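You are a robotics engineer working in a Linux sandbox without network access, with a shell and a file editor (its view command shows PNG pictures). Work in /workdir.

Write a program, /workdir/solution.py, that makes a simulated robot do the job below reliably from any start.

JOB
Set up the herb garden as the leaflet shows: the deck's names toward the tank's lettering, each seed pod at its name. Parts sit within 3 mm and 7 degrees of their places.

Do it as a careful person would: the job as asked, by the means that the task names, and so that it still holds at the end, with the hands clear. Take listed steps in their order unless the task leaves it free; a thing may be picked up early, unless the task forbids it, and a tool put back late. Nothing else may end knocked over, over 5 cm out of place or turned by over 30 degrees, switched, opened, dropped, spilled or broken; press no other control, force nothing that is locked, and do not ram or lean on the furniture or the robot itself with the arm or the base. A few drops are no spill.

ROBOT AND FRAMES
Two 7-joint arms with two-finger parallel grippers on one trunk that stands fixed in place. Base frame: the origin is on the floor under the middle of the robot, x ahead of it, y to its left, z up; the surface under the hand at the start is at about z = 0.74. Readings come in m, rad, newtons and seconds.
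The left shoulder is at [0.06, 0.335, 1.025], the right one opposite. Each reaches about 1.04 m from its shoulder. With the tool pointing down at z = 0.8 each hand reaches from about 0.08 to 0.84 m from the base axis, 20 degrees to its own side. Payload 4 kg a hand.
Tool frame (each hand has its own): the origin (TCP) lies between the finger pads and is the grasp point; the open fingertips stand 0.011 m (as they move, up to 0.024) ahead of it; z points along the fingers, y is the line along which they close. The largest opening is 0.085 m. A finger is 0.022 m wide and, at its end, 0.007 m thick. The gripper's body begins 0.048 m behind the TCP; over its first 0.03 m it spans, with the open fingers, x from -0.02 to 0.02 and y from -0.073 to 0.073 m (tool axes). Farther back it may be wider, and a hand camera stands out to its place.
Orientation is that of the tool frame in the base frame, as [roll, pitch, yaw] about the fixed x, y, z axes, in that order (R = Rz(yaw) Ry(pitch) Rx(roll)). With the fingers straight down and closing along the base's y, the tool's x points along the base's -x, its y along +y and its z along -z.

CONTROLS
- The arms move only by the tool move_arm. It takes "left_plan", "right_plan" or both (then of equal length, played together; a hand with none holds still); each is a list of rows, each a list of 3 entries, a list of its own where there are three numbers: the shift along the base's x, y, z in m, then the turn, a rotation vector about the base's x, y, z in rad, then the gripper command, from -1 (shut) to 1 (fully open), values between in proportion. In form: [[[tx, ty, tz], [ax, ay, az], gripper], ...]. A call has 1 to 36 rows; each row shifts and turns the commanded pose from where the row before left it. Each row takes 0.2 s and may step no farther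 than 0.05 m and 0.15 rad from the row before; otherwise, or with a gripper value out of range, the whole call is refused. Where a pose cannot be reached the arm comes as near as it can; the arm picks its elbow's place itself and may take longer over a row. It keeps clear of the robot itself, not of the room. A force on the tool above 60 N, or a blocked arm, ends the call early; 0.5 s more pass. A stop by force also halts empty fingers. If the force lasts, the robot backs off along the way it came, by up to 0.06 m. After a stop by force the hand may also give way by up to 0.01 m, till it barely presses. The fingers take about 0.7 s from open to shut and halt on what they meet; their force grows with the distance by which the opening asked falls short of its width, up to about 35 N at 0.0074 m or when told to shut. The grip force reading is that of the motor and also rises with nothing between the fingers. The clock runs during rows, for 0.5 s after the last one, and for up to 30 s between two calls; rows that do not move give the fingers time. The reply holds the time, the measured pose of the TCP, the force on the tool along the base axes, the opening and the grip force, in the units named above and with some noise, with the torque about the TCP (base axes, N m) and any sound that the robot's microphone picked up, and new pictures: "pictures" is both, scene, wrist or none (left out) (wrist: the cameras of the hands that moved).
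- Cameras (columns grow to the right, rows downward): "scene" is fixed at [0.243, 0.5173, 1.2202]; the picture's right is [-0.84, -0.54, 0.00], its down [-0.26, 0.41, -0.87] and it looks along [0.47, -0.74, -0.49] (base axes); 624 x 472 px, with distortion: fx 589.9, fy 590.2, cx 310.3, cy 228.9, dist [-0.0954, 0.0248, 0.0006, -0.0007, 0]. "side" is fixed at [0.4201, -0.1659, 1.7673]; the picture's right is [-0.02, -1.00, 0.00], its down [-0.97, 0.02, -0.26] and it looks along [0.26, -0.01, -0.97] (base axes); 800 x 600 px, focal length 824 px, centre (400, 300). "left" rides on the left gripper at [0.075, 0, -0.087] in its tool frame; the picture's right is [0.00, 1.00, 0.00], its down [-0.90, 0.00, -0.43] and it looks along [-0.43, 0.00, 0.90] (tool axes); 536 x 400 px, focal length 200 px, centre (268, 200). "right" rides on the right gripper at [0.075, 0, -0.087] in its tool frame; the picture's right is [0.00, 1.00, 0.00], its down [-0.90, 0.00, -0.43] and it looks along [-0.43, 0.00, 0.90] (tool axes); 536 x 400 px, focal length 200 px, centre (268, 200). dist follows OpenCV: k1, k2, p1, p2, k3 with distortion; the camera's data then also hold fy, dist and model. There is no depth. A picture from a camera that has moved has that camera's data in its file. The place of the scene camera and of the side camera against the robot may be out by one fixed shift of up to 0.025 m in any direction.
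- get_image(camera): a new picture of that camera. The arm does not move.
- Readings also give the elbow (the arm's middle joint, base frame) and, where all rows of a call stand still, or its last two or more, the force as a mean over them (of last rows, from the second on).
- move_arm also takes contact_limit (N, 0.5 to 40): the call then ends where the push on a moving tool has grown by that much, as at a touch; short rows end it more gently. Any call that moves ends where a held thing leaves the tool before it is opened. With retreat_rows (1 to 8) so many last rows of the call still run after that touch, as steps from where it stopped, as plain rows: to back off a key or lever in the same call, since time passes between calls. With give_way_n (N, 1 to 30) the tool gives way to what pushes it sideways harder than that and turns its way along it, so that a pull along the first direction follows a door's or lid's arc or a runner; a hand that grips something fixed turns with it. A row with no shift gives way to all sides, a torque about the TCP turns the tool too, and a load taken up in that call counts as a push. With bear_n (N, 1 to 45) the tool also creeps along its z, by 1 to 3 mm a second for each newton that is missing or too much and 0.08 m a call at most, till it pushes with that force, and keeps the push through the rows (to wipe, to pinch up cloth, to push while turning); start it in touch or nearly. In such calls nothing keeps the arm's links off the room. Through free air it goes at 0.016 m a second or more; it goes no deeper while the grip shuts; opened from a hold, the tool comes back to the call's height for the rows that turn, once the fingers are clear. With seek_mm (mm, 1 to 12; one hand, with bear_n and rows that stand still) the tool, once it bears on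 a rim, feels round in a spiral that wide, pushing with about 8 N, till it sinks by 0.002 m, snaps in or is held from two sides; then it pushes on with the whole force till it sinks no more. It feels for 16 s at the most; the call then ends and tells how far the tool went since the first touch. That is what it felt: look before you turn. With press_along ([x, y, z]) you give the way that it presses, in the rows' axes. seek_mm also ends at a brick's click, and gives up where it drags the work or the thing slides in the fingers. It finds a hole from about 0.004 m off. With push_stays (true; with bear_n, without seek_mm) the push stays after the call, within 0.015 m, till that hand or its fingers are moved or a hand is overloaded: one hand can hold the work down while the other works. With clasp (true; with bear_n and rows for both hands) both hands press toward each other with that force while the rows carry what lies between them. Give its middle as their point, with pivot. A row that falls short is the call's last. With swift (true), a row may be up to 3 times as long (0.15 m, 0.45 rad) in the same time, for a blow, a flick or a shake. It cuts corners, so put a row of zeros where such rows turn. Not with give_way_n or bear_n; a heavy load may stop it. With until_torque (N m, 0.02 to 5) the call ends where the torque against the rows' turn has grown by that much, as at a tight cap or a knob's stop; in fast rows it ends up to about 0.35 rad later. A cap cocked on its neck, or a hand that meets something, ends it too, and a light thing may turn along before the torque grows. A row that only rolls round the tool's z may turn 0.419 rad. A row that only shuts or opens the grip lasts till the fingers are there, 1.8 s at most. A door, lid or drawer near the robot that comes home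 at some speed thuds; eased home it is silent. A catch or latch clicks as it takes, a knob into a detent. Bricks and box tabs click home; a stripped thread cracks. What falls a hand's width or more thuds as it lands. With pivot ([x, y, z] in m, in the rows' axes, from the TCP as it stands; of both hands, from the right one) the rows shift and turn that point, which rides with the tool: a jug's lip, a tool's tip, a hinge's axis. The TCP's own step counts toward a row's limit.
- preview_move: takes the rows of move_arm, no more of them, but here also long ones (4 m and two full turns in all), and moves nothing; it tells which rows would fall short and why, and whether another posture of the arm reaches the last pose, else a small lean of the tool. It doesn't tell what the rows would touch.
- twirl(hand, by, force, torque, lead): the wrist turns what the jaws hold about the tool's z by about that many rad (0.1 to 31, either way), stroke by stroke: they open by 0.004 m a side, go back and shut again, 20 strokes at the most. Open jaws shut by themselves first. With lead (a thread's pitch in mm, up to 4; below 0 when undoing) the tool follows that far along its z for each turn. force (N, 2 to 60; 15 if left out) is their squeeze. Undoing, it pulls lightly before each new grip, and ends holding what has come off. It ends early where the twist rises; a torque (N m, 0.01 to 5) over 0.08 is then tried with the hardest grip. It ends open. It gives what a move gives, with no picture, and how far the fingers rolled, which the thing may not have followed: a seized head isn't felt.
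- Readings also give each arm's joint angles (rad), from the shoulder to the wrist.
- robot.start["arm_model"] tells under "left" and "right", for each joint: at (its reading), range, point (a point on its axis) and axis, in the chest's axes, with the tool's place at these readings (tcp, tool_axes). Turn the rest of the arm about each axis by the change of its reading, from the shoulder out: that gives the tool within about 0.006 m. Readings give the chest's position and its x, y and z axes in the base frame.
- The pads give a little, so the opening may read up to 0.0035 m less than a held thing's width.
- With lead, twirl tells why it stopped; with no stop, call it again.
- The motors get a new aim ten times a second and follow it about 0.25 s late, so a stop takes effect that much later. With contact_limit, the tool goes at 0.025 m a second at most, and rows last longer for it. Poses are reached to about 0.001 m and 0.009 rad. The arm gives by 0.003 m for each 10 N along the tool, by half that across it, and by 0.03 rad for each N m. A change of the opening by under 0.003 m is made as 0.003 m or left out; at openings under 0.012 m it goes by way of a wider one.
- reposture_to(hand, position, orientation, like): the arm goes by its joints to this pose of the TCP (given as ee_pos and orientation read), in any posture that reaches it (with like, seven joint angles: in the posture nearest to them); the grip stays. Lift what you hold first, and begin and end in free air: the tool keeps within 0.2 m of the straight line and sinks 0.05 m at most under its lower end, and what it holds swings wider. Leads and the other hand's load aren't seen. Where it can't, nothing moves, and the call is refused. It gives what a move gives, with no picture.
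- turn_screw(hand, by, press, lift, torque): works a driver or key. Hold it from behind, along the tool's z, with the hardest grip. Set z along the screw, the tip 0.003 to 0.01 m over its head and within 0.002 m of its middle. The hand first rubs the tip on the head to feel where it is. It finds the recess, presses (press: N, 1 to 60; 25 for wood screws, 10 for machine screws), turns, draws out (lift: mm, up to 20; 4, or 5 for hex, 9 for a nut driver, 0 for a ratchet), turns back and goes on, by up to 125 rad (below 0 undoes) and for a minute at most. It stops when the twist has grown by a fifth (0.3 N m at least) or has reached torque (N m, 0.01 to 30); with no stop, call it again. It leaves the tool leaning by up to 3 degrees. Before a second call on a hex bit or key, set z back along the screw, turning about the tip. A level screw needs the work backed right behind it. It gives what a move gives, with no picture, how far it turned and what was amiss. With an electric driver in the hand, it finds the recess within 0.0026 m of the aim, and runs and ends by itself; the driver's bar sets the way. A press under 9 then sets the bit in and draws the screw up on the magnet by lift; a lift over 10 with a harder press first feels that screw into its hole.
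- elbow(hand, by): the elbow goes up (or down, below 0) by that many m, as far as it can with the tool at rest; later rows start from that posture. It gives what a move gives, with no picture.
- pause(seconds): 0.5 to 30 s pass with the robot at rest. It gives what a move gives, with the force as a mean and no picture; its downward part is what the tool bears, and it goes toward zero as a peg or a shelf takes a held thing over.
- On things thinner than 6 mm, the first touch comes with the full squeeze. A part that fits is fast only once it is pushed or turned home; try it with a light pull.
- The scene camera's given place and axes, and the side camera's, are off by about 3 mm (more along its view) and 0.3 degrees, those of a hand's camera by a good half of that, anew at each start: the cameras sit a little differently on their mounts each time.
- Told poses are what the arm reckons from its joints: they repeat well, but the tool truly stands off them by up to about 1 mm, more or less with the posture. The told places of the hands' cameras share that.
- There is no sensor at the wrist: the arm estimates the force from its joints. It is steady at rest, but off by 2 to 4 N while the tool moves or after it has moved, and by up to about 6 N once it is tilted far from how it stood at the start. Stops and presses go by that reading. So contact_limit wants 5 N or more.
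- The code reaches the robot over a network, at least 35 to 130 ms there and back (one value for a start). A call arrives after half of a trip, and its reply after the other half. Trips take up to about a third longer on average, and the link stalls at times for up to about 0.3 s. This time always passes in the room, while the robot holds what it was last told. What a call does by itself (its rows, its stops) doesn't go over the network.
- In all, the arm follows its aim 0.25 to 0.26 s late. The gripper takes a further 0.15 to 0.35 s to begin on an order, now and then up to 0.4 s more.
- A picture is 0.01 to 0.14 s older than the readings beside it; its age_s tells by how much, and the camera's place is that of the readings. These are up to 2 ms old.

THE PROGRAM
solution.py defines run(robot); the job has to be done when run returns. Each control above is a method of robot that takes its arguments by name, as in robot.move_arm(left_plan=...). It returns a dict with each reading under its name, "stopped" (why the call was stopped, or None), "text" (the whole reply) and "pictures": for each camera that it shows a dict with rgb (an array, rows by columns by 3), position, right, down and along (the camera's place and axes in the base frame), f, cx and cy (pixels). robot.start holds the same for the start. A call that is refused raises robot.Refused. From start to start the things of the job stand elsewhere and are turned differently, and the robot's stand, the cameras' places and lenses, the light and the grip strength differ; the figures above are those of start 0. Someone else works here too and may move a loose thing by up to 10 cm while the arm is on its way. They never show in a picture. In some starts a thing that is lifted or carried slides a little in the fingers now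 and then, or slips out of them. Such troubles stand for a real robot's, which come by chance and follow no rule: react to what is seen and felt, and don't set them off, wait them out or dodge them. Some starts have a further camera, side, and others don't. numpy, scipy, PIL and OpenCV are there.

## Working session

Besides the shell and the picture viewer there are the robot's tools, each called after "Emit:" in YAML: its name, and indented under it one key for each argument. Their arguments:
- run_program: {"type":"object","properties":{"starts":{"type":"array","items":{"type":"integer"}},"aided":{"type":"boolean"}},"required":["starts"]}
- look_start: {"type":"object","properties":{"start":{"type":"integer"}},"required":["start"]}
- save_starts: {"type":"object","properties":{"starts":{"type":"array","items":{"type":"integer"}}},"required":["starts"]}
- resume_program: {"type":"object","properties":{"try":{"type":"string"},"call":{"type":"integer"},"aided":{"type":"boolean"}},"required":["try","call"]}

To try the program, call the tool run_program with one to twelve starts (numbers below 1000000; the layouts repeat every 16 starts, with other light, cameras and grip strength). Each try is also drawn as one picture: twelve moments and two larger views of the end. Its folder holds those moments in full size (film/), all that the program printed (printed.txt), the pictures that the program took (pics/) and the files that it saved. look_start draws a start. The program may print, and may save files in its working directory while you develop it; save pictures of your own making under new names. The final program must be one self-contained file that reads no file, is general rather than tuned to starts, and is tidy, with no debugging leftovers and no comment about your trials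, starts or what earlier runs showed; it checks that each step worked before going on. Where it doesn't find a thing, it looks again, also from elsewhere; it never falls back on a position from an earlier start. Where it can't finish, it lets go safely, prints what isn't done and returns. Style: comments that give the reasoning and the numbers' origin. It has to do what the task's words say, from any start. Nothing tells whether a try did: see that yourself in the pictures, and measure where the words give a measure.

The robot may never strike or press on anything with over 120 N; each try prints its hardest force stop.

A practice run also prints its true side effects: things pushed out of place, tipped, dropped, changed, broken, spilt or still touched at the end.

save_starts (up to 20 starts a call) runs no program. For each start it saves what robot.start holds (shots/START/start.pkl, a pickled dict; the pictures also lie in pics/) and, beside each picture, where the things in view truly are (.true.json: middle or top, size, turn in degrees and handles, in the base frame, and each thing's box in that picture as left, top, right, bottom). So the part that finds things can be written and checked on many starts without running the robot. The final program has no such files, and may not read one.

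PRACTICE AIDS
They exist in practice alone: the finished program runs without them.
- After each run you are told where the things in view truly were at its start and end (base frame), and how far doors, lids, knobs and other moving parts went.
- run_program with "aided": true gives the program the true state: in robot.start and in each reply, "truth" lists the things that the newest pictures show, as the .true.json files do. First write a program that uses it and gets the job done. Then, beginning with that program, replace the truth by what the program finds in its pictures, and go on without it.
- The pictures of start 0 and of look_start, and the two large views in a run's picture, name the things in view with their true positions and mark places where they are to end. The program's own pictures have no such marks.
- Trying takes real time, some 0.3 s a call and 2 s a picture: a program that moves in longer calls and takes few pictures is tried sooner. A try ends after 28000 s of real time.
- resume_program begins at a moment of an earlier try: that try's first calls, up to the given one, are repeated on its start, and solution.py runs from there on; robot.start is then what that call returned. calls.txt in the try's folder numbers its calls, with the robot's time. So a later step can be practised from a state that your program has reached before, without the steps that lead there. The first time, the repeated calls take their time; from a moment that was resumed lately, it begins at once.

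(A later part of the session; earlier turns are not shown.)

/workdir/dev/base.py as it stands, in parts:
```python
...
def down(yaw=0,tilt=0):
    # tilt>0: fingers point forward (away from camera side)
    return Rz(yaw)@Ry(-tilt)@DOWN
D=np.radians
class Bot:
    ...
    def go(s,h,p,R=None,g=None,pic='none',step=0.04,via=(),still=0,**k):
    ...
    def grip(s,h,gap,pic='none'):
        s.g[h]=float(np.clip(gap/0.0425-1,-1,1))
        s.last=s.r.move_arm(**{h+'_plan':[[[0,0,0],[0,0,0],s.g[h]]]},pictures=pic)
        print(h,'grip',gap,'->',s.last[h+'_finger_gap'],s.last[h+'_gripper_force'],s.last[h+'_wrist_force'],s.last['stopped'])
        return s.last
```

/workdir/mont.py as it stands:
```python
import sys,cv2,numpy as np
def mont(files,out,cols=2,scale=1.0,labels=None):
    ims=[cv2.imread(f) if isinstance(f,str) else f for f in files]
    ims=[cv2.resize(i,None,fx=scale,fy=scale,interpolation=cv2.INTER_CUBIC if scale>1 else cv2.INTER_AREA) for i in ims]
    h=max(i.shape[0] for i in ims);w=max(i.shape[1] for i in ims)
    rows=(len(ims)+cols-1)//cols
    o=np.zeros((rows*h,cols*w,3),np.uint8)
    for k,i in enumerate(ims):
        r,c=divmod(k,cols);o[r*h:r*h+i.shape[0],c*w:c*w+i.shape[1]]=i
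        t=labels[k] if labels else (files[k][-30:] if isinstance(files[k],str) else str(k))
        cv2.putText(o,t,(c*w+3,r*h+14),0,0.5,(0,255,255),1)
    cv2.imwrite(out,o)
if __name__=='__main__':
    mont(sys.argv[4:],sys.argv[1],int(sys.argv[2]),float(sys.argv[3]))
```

```bash
cd /workdir; ls runs runs/002_start0 runs/002_start0/pics; cut -c1-400 runs/002_start0/printed.txt | head -70; head -5 runs/002_start0/calls.txt | cut -c1-300
```

```text
runs:
002_start0

runs/002_start0:
calls.txt
film
film.png
pics
printed.txt
solution.py

runs/002_start0/pics:
000_left.json
000_left.png
000_right.json
000_right.png
000_scene.json
000_scene.png
000_side.json
000_side.png
001_right.json
001_right.png
002_right.json
002_right.png
003_right.json
003_right.png
005_right.json
005_right.png
006_right.json
006_right.png
007_right.json
007_right.png
009_right.json
009_right.png
010_right.json
010_right.png
011_right.json
011_right.png
013_right.json
013_right.png
014_right.json
014_right.png
017_left.json
017_left.png
019_left.json
019_left.png
020_left.json
020_left.png
021_left.json
021_left.png
023_left.json
023_left.png
024_left.json
024_left.png
/workdir/runs/002_start0 ['Refused', 'start']
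[{'name': 'garden tank', 'centre': [0.684, -0.155, 0.77], 'size': [0.27, 0.136, 0.06], 'yaw': -85.0, 'tilt': 0, 'foot_top_z': [0.74, 0.8]}, {'name': 'water pump', 'centre': [0.481, 0.062, 0.763], 'size': [0.04, 0.03, 0.046], 'yaw': -77.0, 'tilt': 0, 'foot_top_z': [0.74, 0.786]}, {'name': 'planting deck', 'centre': [0.499, -0.147, 0.754], 'size': [0.27, 0.11, 0.029], 'yaw': -89.0, 'tilt': 0, 'foot_
right t 1.8 at [ 0.5799 -0.1501  0.9993] err [-0.1 -0.1 -0.7] [-0.0341  0.1719  0.0913] F [-0.5, 1.6, 1.0] gap 0.0852 j [0.01, 0.702, -0.665, 1.131, 0.412, 1.438, 2.534]
time_s: 1.8
left_ee_pos: [0.4324, 0.1565, 1.0827]
left_orientation: [-3.142, 0.0, 3.142]
left_wrist_force: [0.0, 0.6, 0.0]
left_ft_torque: [-0.13, 0.08, 0.01]
left_finger_gap: 0.0852
left_gripper_force: 0.2
left_joint angles: [-0.063, 0.307, -0.688, 1.447, 0.195, 1.456, 2.517]
left_elbow: [0.1829, 0.3448, 1.427]
right_ee_pos: [0.5799, -0.1501, 0.9993]
right_orientation: [-3.141, -0.003, -3.14]
right_wrist_force: [-0.5, 1.6, 1.0]
right_ft_torque: [-0.24, -0.05, -0.06]
right_finger_gap: 0.0852
right_gripper_force: 0.1
right_joint angles: [0.01, 0.702, -0.665, 1.131, 0.412, 1.438, 2.534]
right_elbow: [0.3289, -0.334, 1.349]
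right joints allow a turn about the tool's z of: [6.283, -0.698]
chest position: [-0.0001, 0.0002, 1.0248]
chest axes: [[1.0, 0.0001, 0.0], [-0.0001, 1.0, 0.0], [0.0, 0.0, 1.0]]
dict_keys(['stopped', 'text', 'time_s', 'left_ee_pos', 'left_orientation', 'left_wrist_force', 'left_ft_torque', 'left_finger_gap', 'left_gripper_force', 'left_joint angles', 'left_elbow', 'right_ee_pos', 'right_orientation', 'right_wrist_force', 'right_ft_torque', 'right_finger_gap', 'right_gripper_force', 'right_joint angles', 'right_elbow', "right joints allow a turn about the tool's z of", 'ch
right t 3.6 at [ 0.7998 -0.1207  1.0009] err [-0.2 -0.7  0.9] [0.0211 0.1909 0.0332] F [-2.6, 0.8, -0.6] gap 0.0852 j [0.176, 0.953, -0.538, 0.663, 0.646, 1.218, 2.609]
right t 5.7 at [ 0.701  -0.1551  0.8406] err [ 1.  -0.1  0.6] [-0.0341 -0.5157 -0.0235] F [0.4, 0.3, 1.7] gap 0.0852 j [0.08, 1.096, -0.569, 0.817, 0.52, 1.328, 2.642]
right t 7.2 at [ 0.7625 -0.1548  0.8481] err [-7.5  0.2 -1.9] [ 0.3778 -0.1718  0.0345] F [-0.7, 0.5, 1.2] gap 0.0852 j [0.227, 1.372, -0.536, 0.073, 0.524, 1.702, 2.876]
right t 10.1 at [ 0.6195 -0.1557  0.8501] err [-0.5 -0.7  0.1] [-0.187  -0.2096 -0.4078] F [-1.1, 0.6, 0.8] gap 0.0852 j [0.234, 0.658, -0.234, 1.756, 0.787, 0.445, 2.073]
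right t 11.6 at [ 0.5109 -0.1459  0.8203] err [0.9 1.1 0.3] [0.0233 0.     0.034 ] F [0.6, 0.6, 2.1] gap 0.0852 j [0.054, 0.756, -0.534, 1.662, 0.478, 0.857, 2.353]
right t 13.5 at [ 0.5299 -0.3808  0.8294] err [-0.1 -0.8 -0.6] [0.3203 0.1148 0.0909] F [-0.3, 1.2, 1.1] gap 0.0852 j [-0.468, 0.724, -0.564, 1.702, 0.48, 0.86, 2.841]
right t 14.9 at [ 0.6596 -0.3799  0.8199] err [-0.4  0.1 -0.1] [-0.2059  0.2864  0.0239] F [-1.0, 2.5, 2.7] gap 0.0852 j [-0.33, 0.974, -0.539, 1.173, 0.494, 1.124, 2.916]
right t 16.8 at [ 0.5499 -0.5498  0.8501] err [-0.1  0.2  0.1] [-0.0913 -0.2292 -0.0341] F [0.8, 1.6, 0.7] gap 0.0852 j [-0.887, 0.918, -0.899, 1.436, 0.75, 1.147, 3.012]
right t 19.9 at [ 0.5402 -0.5607  0.8295] err [ 0.2 -0.7 -0.5] [-0.      0.0913  0.0117] F [0.5, 2.6, 2.7] gap 0.0852 j [-0.733, 0.817, -0.503, 1.473, 0.44, 0.969, 1.682]
right t 22.9 at [ 0.5407 -0.5595  0.8296] err [ 0.7  0.5 -0.4] [0.034  0.0004 0.0573] F [0.8, -0.1, 1.9] gap 0.0852 j [-0.501, 0.75, -0.091, 1.491, 0.079, 0.904, 0.396]
right t 25.9 at [ 0.4989 -0.4002  1.0005] err [-1.1 -0.2  0.5] [-0.1143 -0.206   0.1838] F [1.0, 1.2, 2.1] gap 0.0852 j [-0.562, 0.426, -0.592, 1.548, 0.248, 1.239, 1.506]
left t 28.6 at [0.7207 0.0954 0.8192] err [ 0.7  0.4 -0.8] [ 0.0234  0.2292 -0.0234] F [1.2, 0.4, -0.1] gap 0.0852 j [0.234, 1.236, -0.501, 0.522, 0.473, 1.445, 2.665]
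left t 30.3 at [0.5997 0.1005 0.8007] err [-0.3  0.5  0.7] [ 0.034  -0.1146  0.0913] F [0.7, -0.4, -1.5] gap 0.0852 j [0.15, 0.96, -0.511, 1.271, 0.487, 1.031, 2.416]
left t 31.6 at [0.4896 0.0616 0.8102] err [-0.4 -0.4  0.2] [ 0.0917 -0.5156  0.0917] F [0.9, 0.7, -1.1] gap 0.0852 j [0.251, 0.799, -0.515, 1.604, 0.492, 0.864, 2.182]
left t 34.6 at [0.4903 0.0623 0.8099] err [ 0.3  0.3 -0.1] [-0.4014 -0.2627 -0.1253] F [0.8, 1.0, -0.4] gap 0.0852 j [0.489, 0.733, -0.101, 1.614, 0.093, 0.791, 0.944]
left t 35.9 at [0.5901 0.0999 0.8097] err [ 0.1 -0.1 -0.3] [-0.1708  0.4355 -0.2988] F [0.4, 1.4, -2.0] gap 0.0852 j [0.342, 0.873, -0.119, 1.304, 0.101, 0.976, 1.1]
dict_keys(['stopped', 'text', 'taken', 'truth', 'pictures']) taken
{'stopped': None, 'text': 'left hand would fall short: row 1 (row 1: joint 7 at its end (1 is at the shoulder); short by 0.012 m and 0.349 rad; another posture of the arm reaches the last pose)', 'left hand would fall short': 'row 1 (row 1: joint 7 at its end (1 is at the shoulder); short by 0.012 m and 0.349 rad; another posture of the arm reaches the last pose)', 'truth': [{'name': 'garden tank'
1 1.8 s move_arm
2 3.6 s move_arm
3 5.7 s move_arm
4 7.2 s move_arm
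5 10.1 s move_arm
```

```bash
cd /workdir; P=runs/002_start0/pics; python3 - <<'E'
import cv2
from mont import mont
P='runs/002_start0/pics/'
f=lambda n:cv2.rotate(cv2.imread(P+n+'.png'),cv2.ROTATE_180)
n=['002_right','003_right','006_right','007_right']
mont([f(x) for x in n],'v/a.png',2,1.8,n)
n=['009_right','010_right','013_right','014_right']
mont([f(x) for x in n],'v/b.png',2,1.8,n)
n=['017_left','019_left','020_left','023_left']
mont([f(x) for x in n],'v/c.png',2,1.8,n)
E
```

```text
(no output)
```

View /workdir/v/a.png

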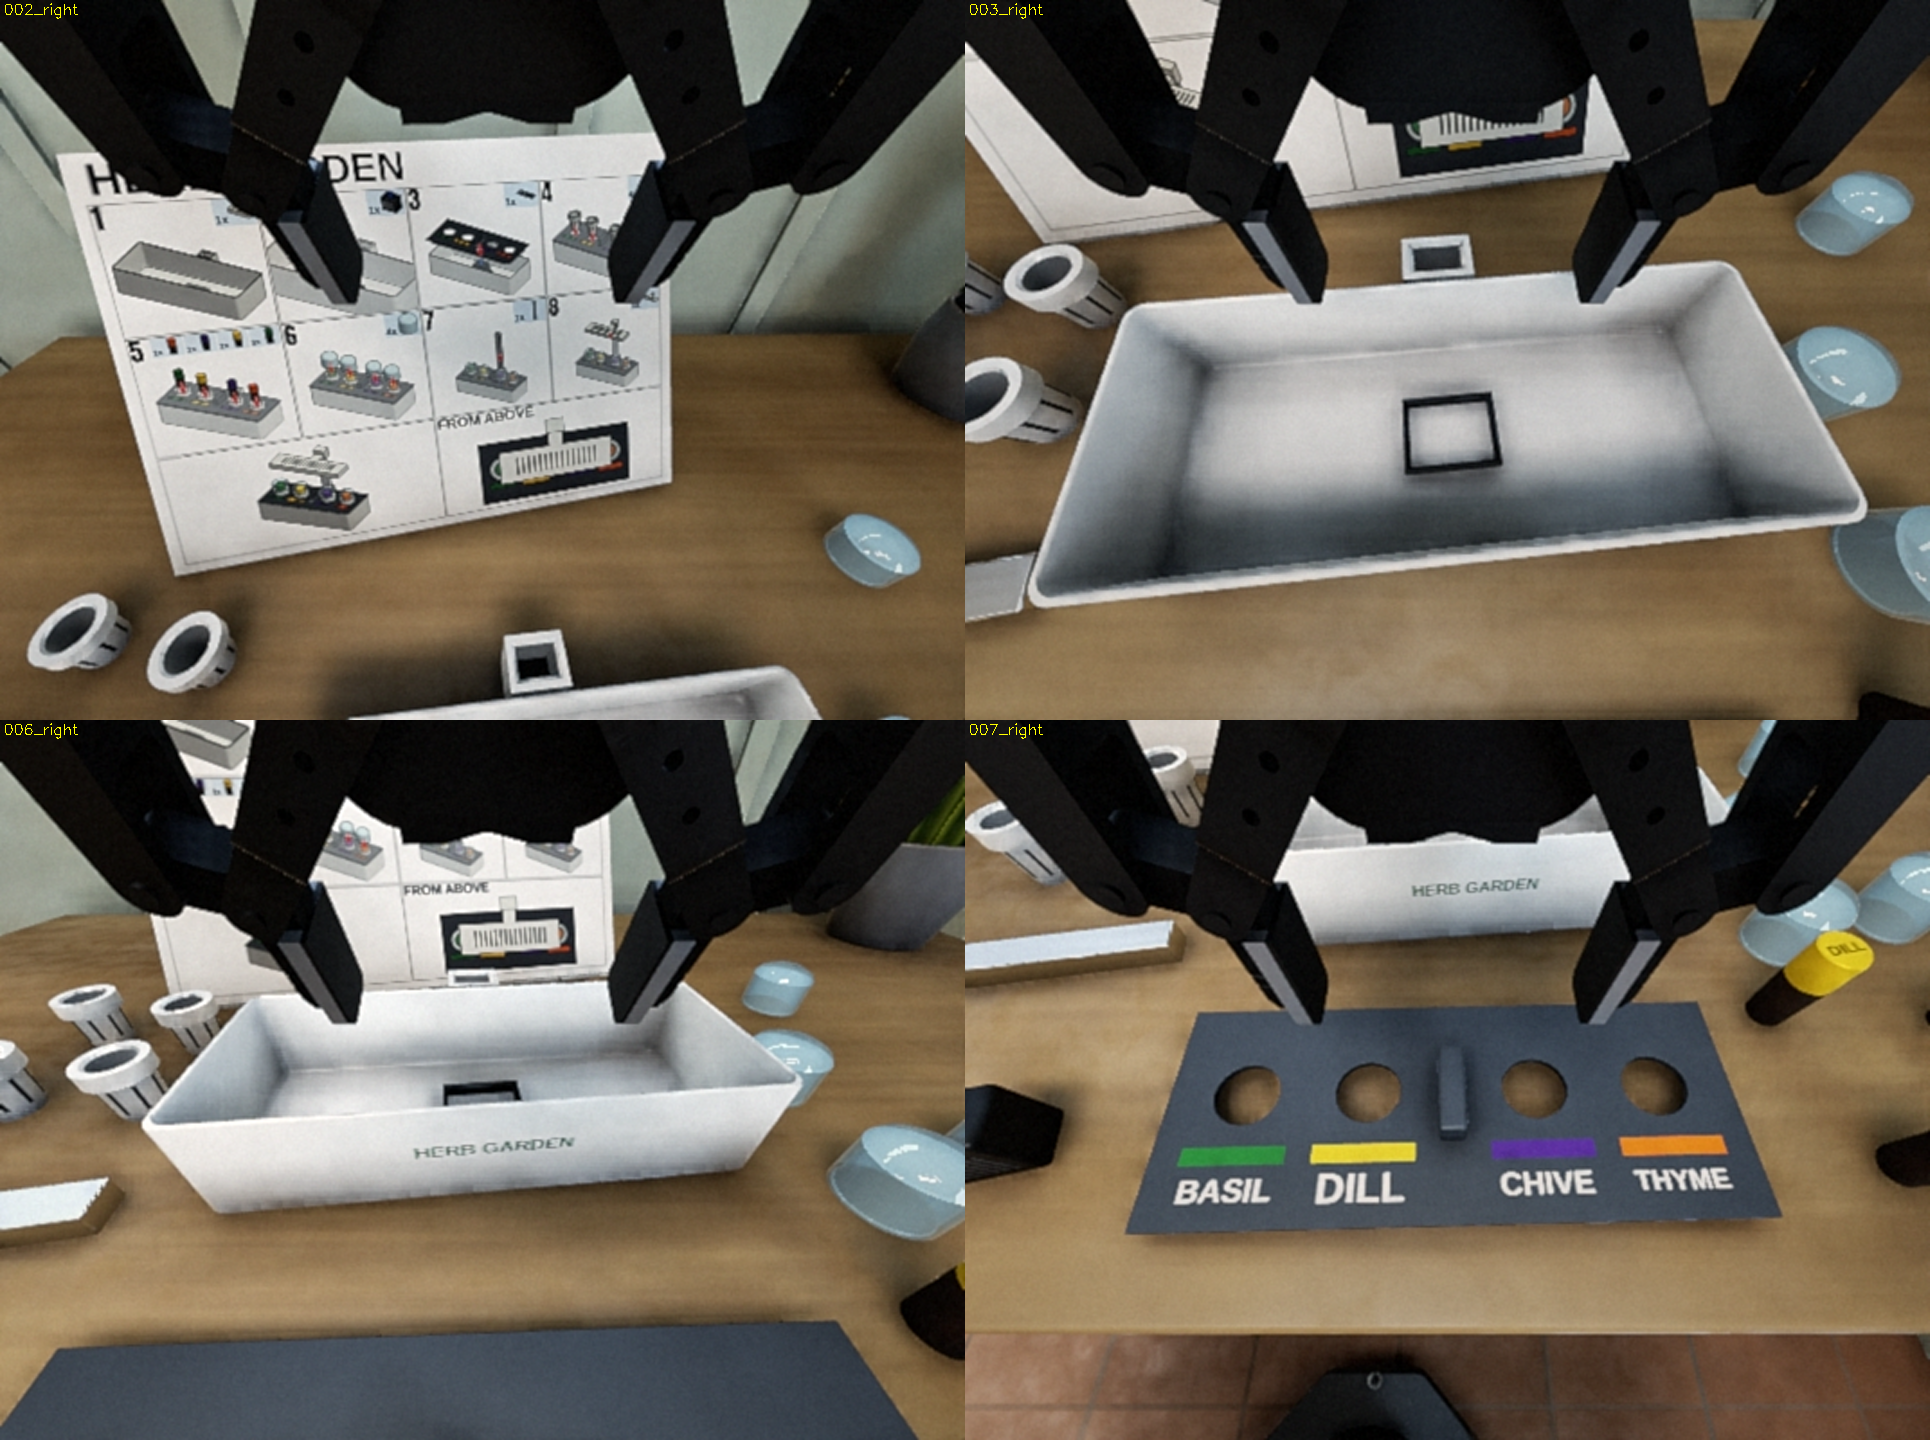

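View /workdir/v/b.png

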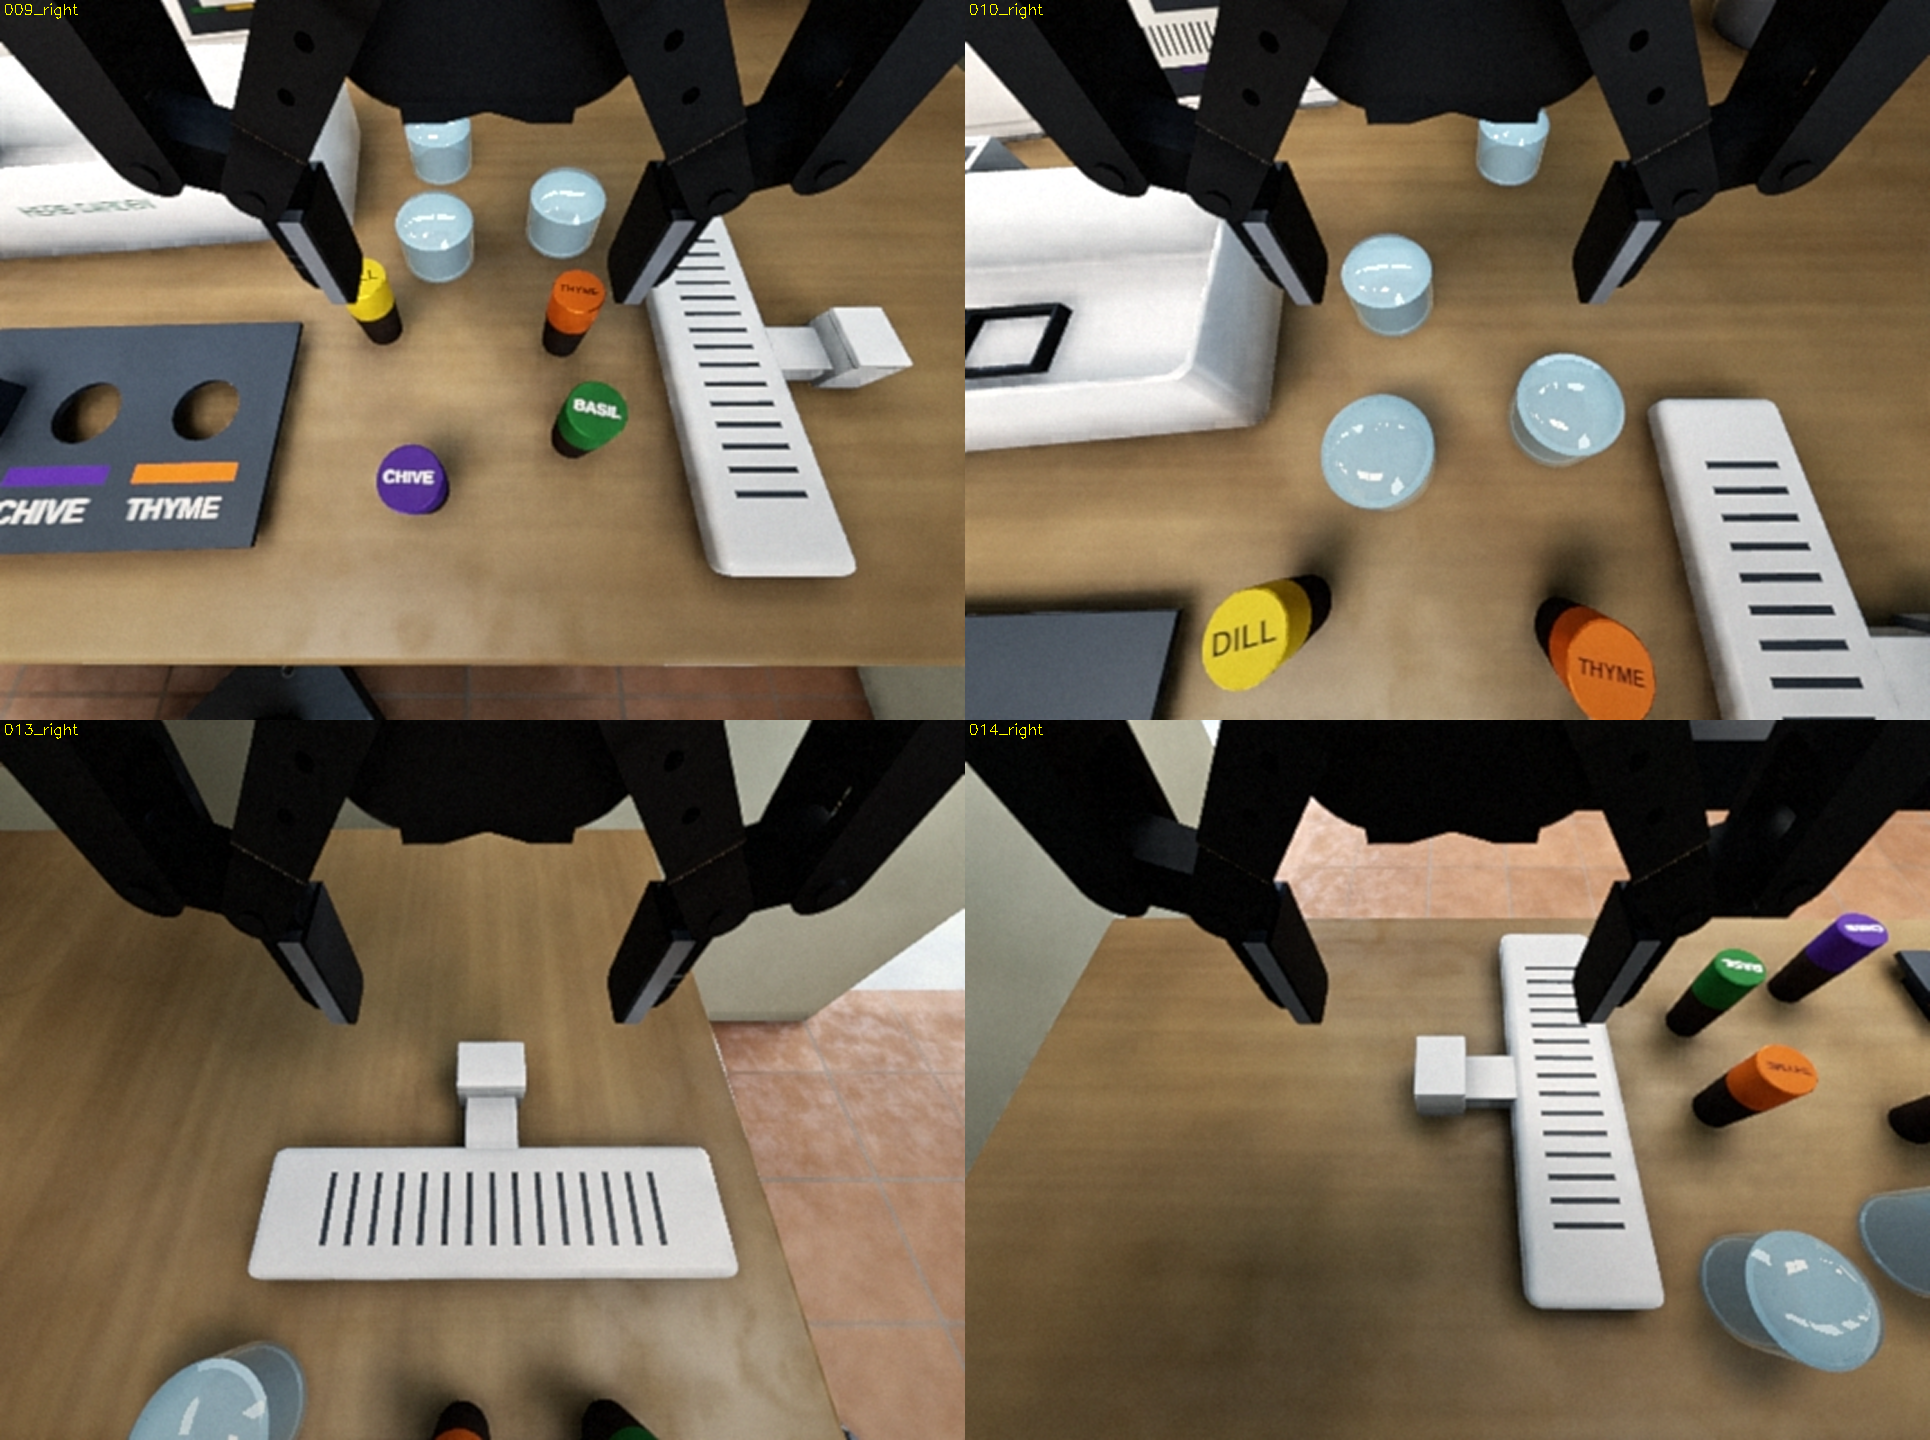

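View /workdir/v/c.png

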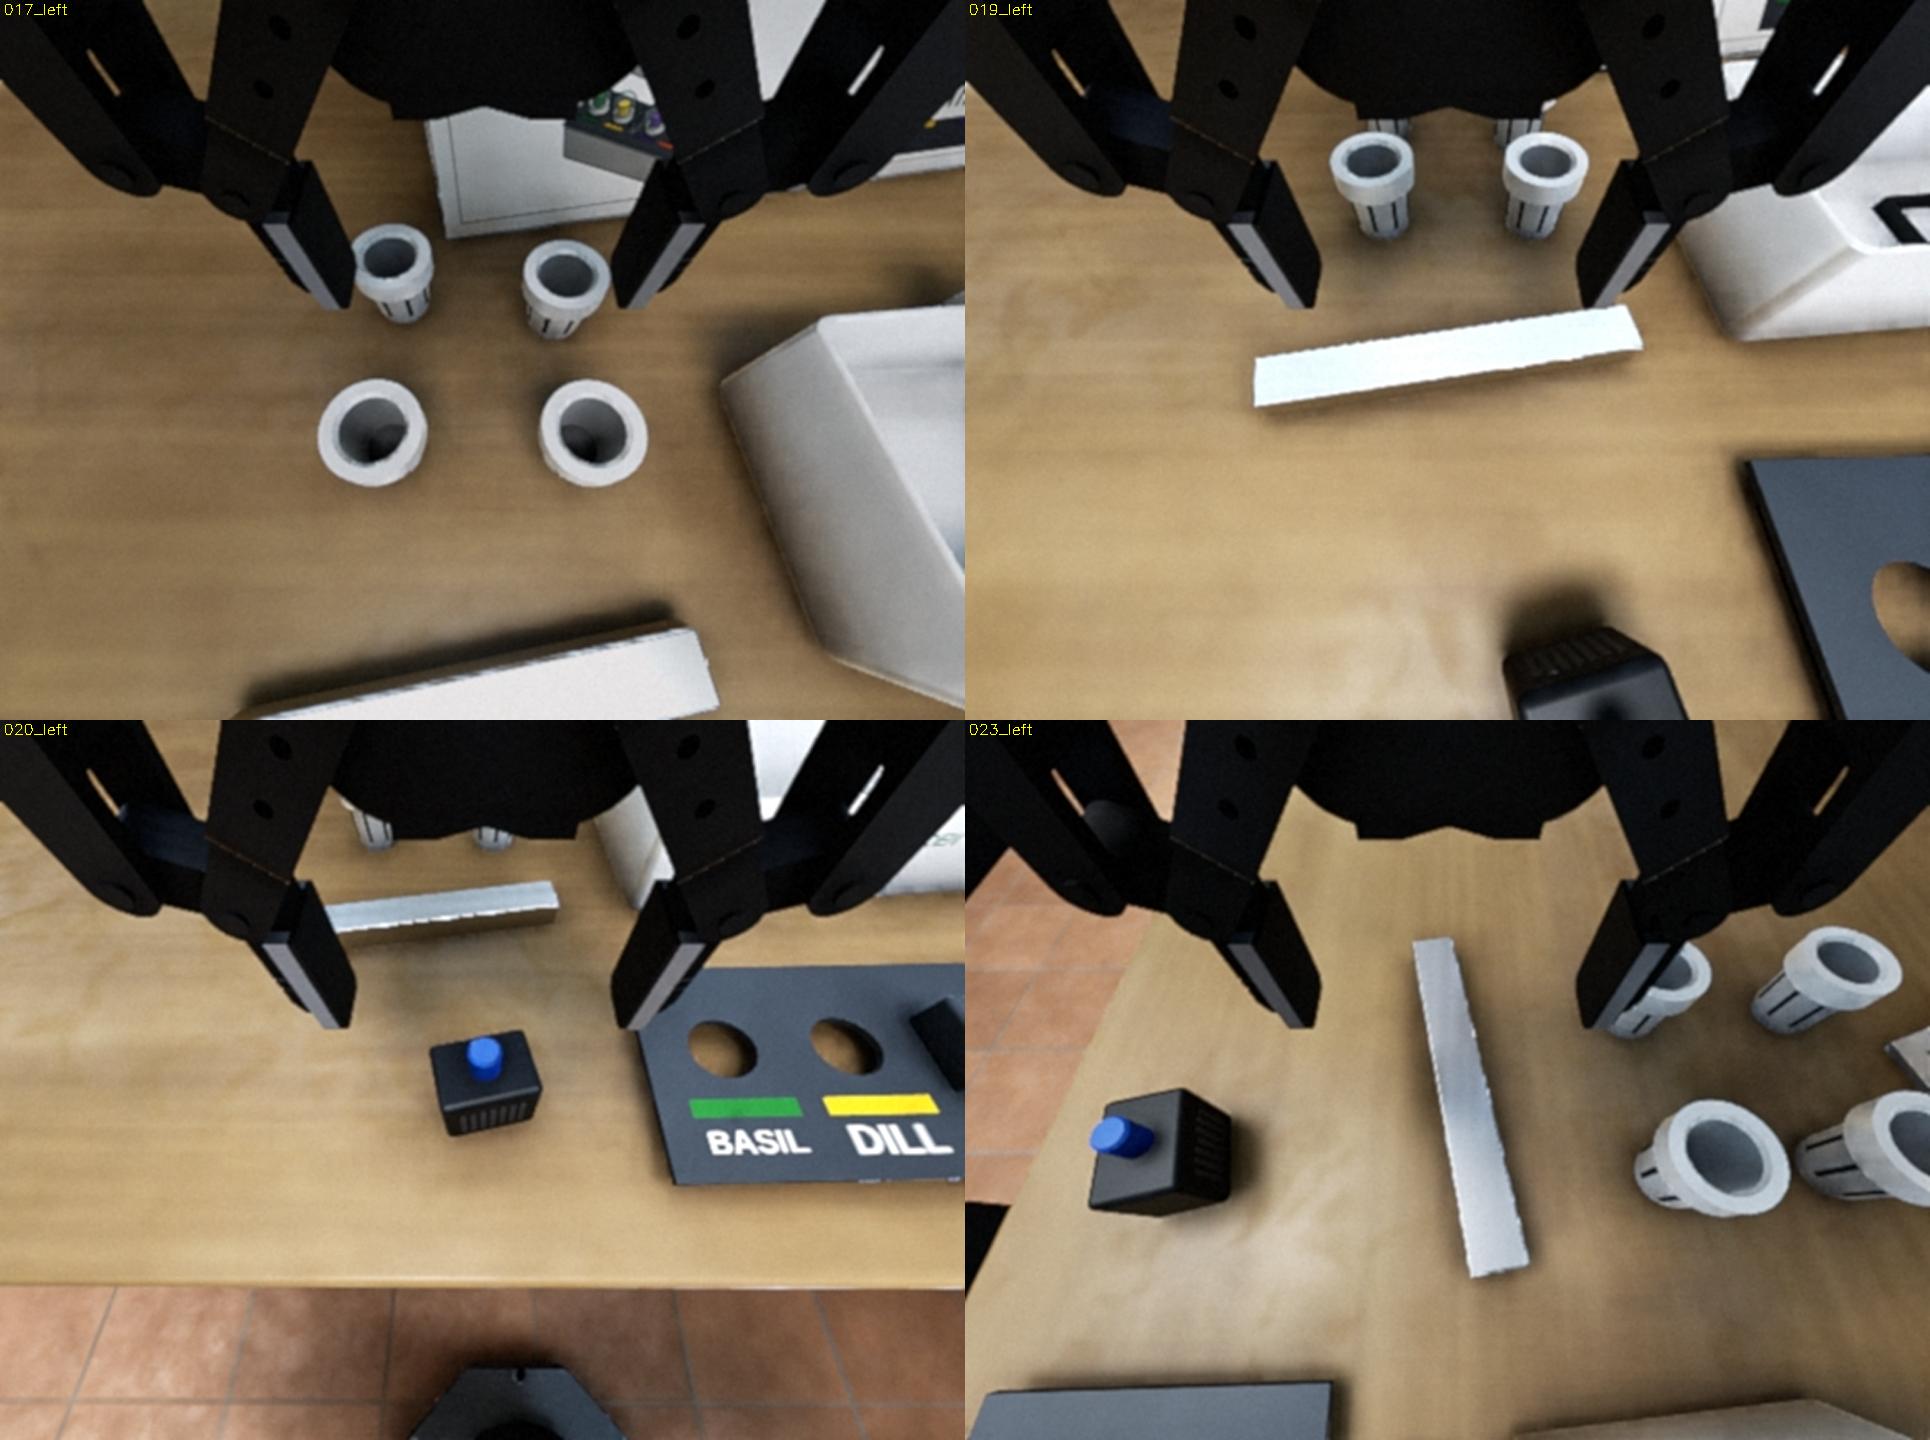

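```bash
cd /workdir; cat > dev/util.py <<'E'
import numpy as np, cv2, json
def load(path):
    c=json.load(open(path+'.json')); c={k:(np.array(v) if isinstance(v,list) else v) for k,v in c.items()}
    c['rgb']=cv2.imread(path+'.png')[:,:,::-1].copy(); return c
def proj(c,P):
    d=np.asarray(P)-c['position']; z=d@c['along']; x=d@c['right']/z; y=d@c['down']/z
    if 'dist' in c:
        k1,k2,p1,p2,k3=c['dist']; r=x*x+y*y; f=1+k1*r+k2*r*r+k3*r**3
        x,y=x*f+2*p1*x*y+p2*(r+2*x*x), y*f+p1*(r+2*y*y)+2*p2*x*y
    return np.stack([c['cx']+c['f']*x,c['cy']+c.get('fy',c['f'])*y],-1)
def ortho(c,o,u,v,su,sv,res=0.0003,grid=0.01):
    # plane through o, u to the right, v up
    a=np.arange(su[0],su[1],res); b=np.arange(sv[1],sv[0],-res)
    P=np.array(o)+a[None,:,None]*np.array(u)+b[:,None,None]*np.array(v)
    q=proj(c,P).astype(np.float32)-0.5
    im=cv2.remap(c['rgb'],q[...,0],q[...,1],cv2.INTER_CUBIC)[:,:,::-1].copy()
    if grid:
        for k in range(int(np.ceil(su[0]/grid)),int(su[1]/grid)+1):
            for m in range(int(np.ceil(sv[0]/grid)),int(sv[1]/grid)+1):
                x=int(round((k*grid-su[0])/res)); y=int(round((sv[1]-m*grid)/res))
                cv2.circle(im,(x,y),2 if (k%5==0 and m%5==0) else 1,(0,0,255) if k and m else (255,0,255),-1)
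    return im
def frame(yaw):
    a=np.radians(yaw); return np.array([np.cos(a),np.sin(a),0]),np.array([-np.sin(a),np.cos(a),0])
E
python3 - <<'E'
import sys; sys.path.insert(0,'dev')
from util import *
from mont import mont
P='runs/002_start0/pics/'
u,v=frame(-85); o=np.array([0.684,-0.155,0.8])-0.013*v
a=ortho(load(P+'003_right'),o,u,v,(-.15,.15),(-.065,.095),0.00033)
o2=o.copy();o2[2]=0.75
b=ortho(load(P+'003_right'),o2,u,v,(-.15,.15),(-.065,.095),0.00033)
u,v=frame(-89); o=np.array([0.499,-0.147,0.749])
c=ortho(load(P+'007_right'),o,u,v,(-.15,.15),(-.07,.07),0.00033)
u,v=frame(-180); o=np.array([0.53,-0.52,0.754])
d=ortho(load(P+'013_right'),o,u,v,(-.15,.15),(-.05,.10),0.00033)
mont([a,b,c,d],'v/a.png',2,1)
E
```

```text
(no output)
```

View /workdir/v/a.png

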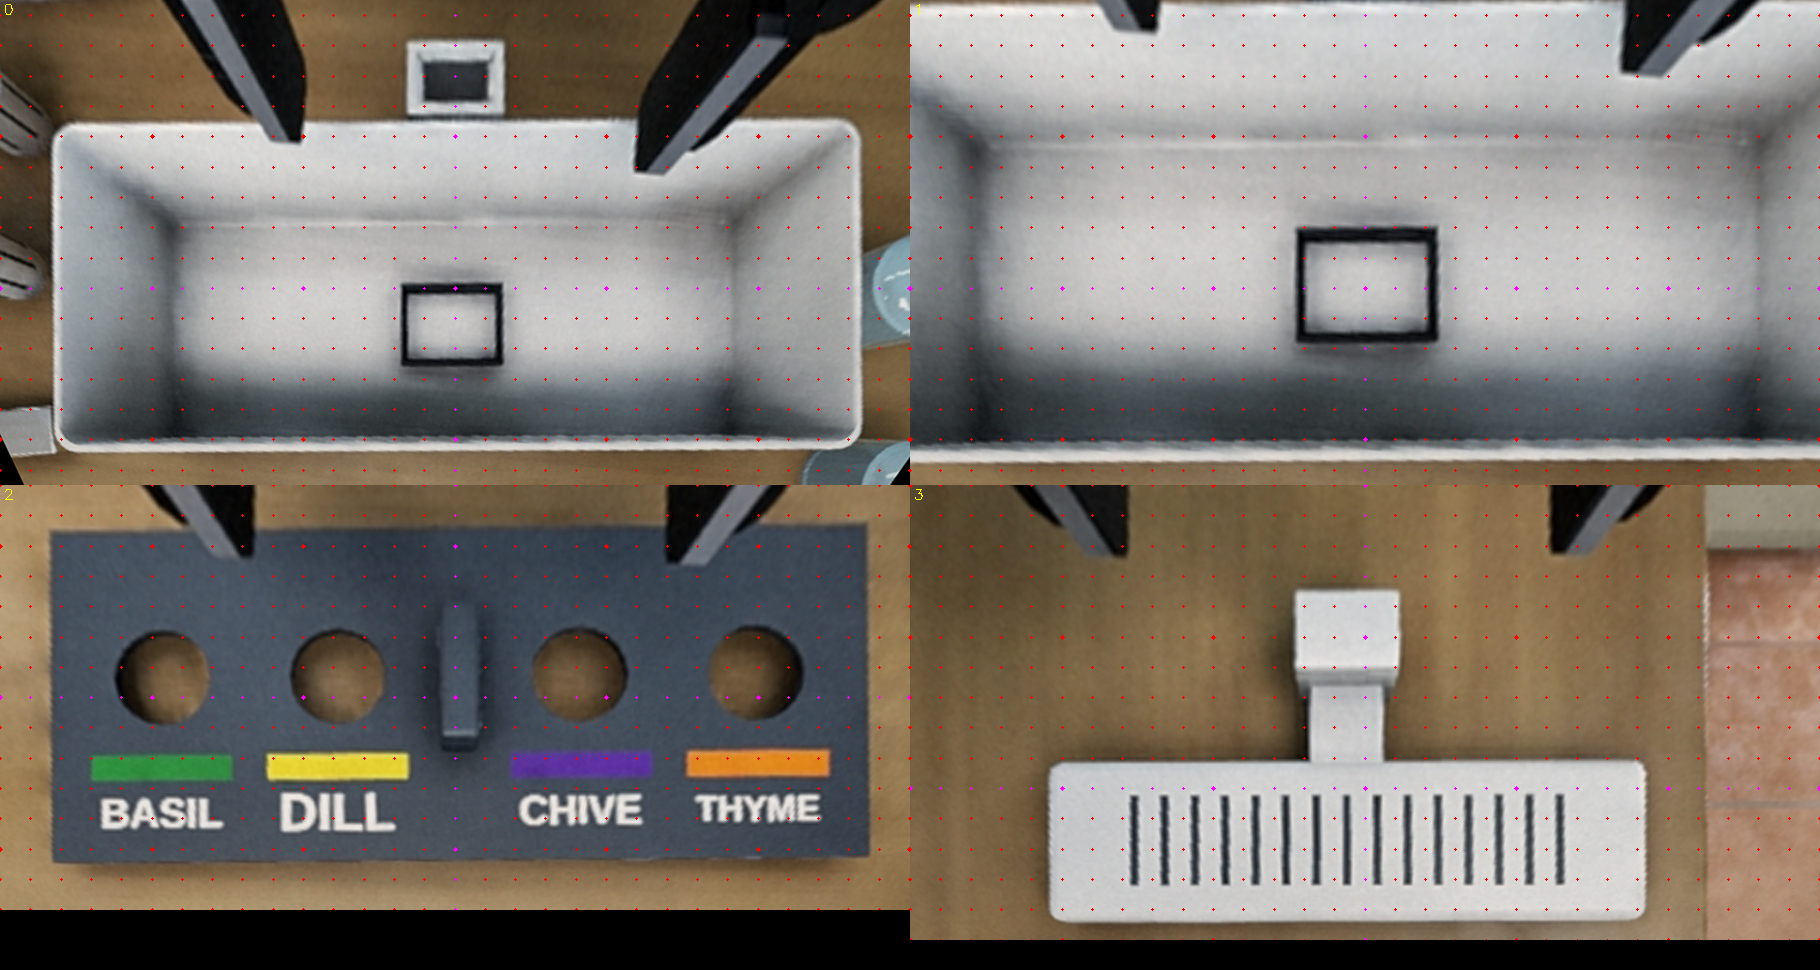

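```bash
cd /workdir; cat > dev/e2.py <<'E'
def find(robot,name,k=0):
    T=sorted([t for t in robot.start['truth'] if name in t['name']],key=lambda t:t['centre'][0]); return T[k]
def run(robot):
    b=Bot(robot); sc=robot.start['pictures']['scene']; print(sc['position'],sc['along'])
    h='left' if sc['position'][1]>0 else 'right'; o='right' if h=='left' else 'left'
    sg=1 if h=='left' else -1
    b.go(o,[0.4,-0.45*sg,1.1],down())
    az=np.arctan2(sc['along'][1],sc['along'][0])
    def show(p,yaw,gap,dist=0.2,w=None):
        p=np.array(p); up=p+[0,0,0.12]
        b.go(h,up,down(yaw),g=gap/0.0425-1)
        b.go(h,p,down(yaw),pic='wrist',step=0.02)
        b.grip(h,0,pic='wrist')
        b.go(h,up,down(yaw),pic='wrist',still=3)
        q=sc['position']+dist*sc['along']+[0,0,0.02]
        ya=az+sg*np.pi/2
        R=down(ya)
        b.go(h,q,R,via=[(q+[0.1,-0.1*sg,-0.05],R,None)]); robot.get_image(camera='scene')
        ax=sc['right']
        for a in (30,65):
            R2=Rot.from_rotvec(ax*D(-a)).as_matrix()@R
            b.go(h,q,R2); robot.get_image(camera='scene')
        b.go(h,q+[0.1,-0.1*sg,-0.05],R)
        b.go(h,up,down(yaw),pic='wrist'); b.go(h,p+[0,0,0.0005],down(yaw),step=0.02); b.grip(h,gap); b.go(h,up,down(yaw))
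    if h=='left':
        t=find(robot,'basket'); show(t['centre'][:2]+[0.785],0,0.06,0.16)
        t=find(robot,'pump'); show(t['centre'][:2]+[0.78],D(t['yaw']+90),0.06,0.16)
        t=find(robot,'deck'); show(t['centre'][:2]+[0.773],D(t['yaw']+90),0.035,0.3)
    else:
        t=find(robot,'chive'); show(t['centre'][:2]+[0.795],0,0.05,0.16)
        t=find(robot,'dome'); show(t['centre'][:2]+[0.78],D(-45),0.065,0.16)
        b.go(h,[0.62,-0.58,0.85],down(D(-90)),pic='wrist')
        b.go(h,[0.62,-0.62,0.83],down(D(-90)),pic='wrist')
E
cat dev/base.py dev/e2.py > solution.py
```

```text
(no output)
```

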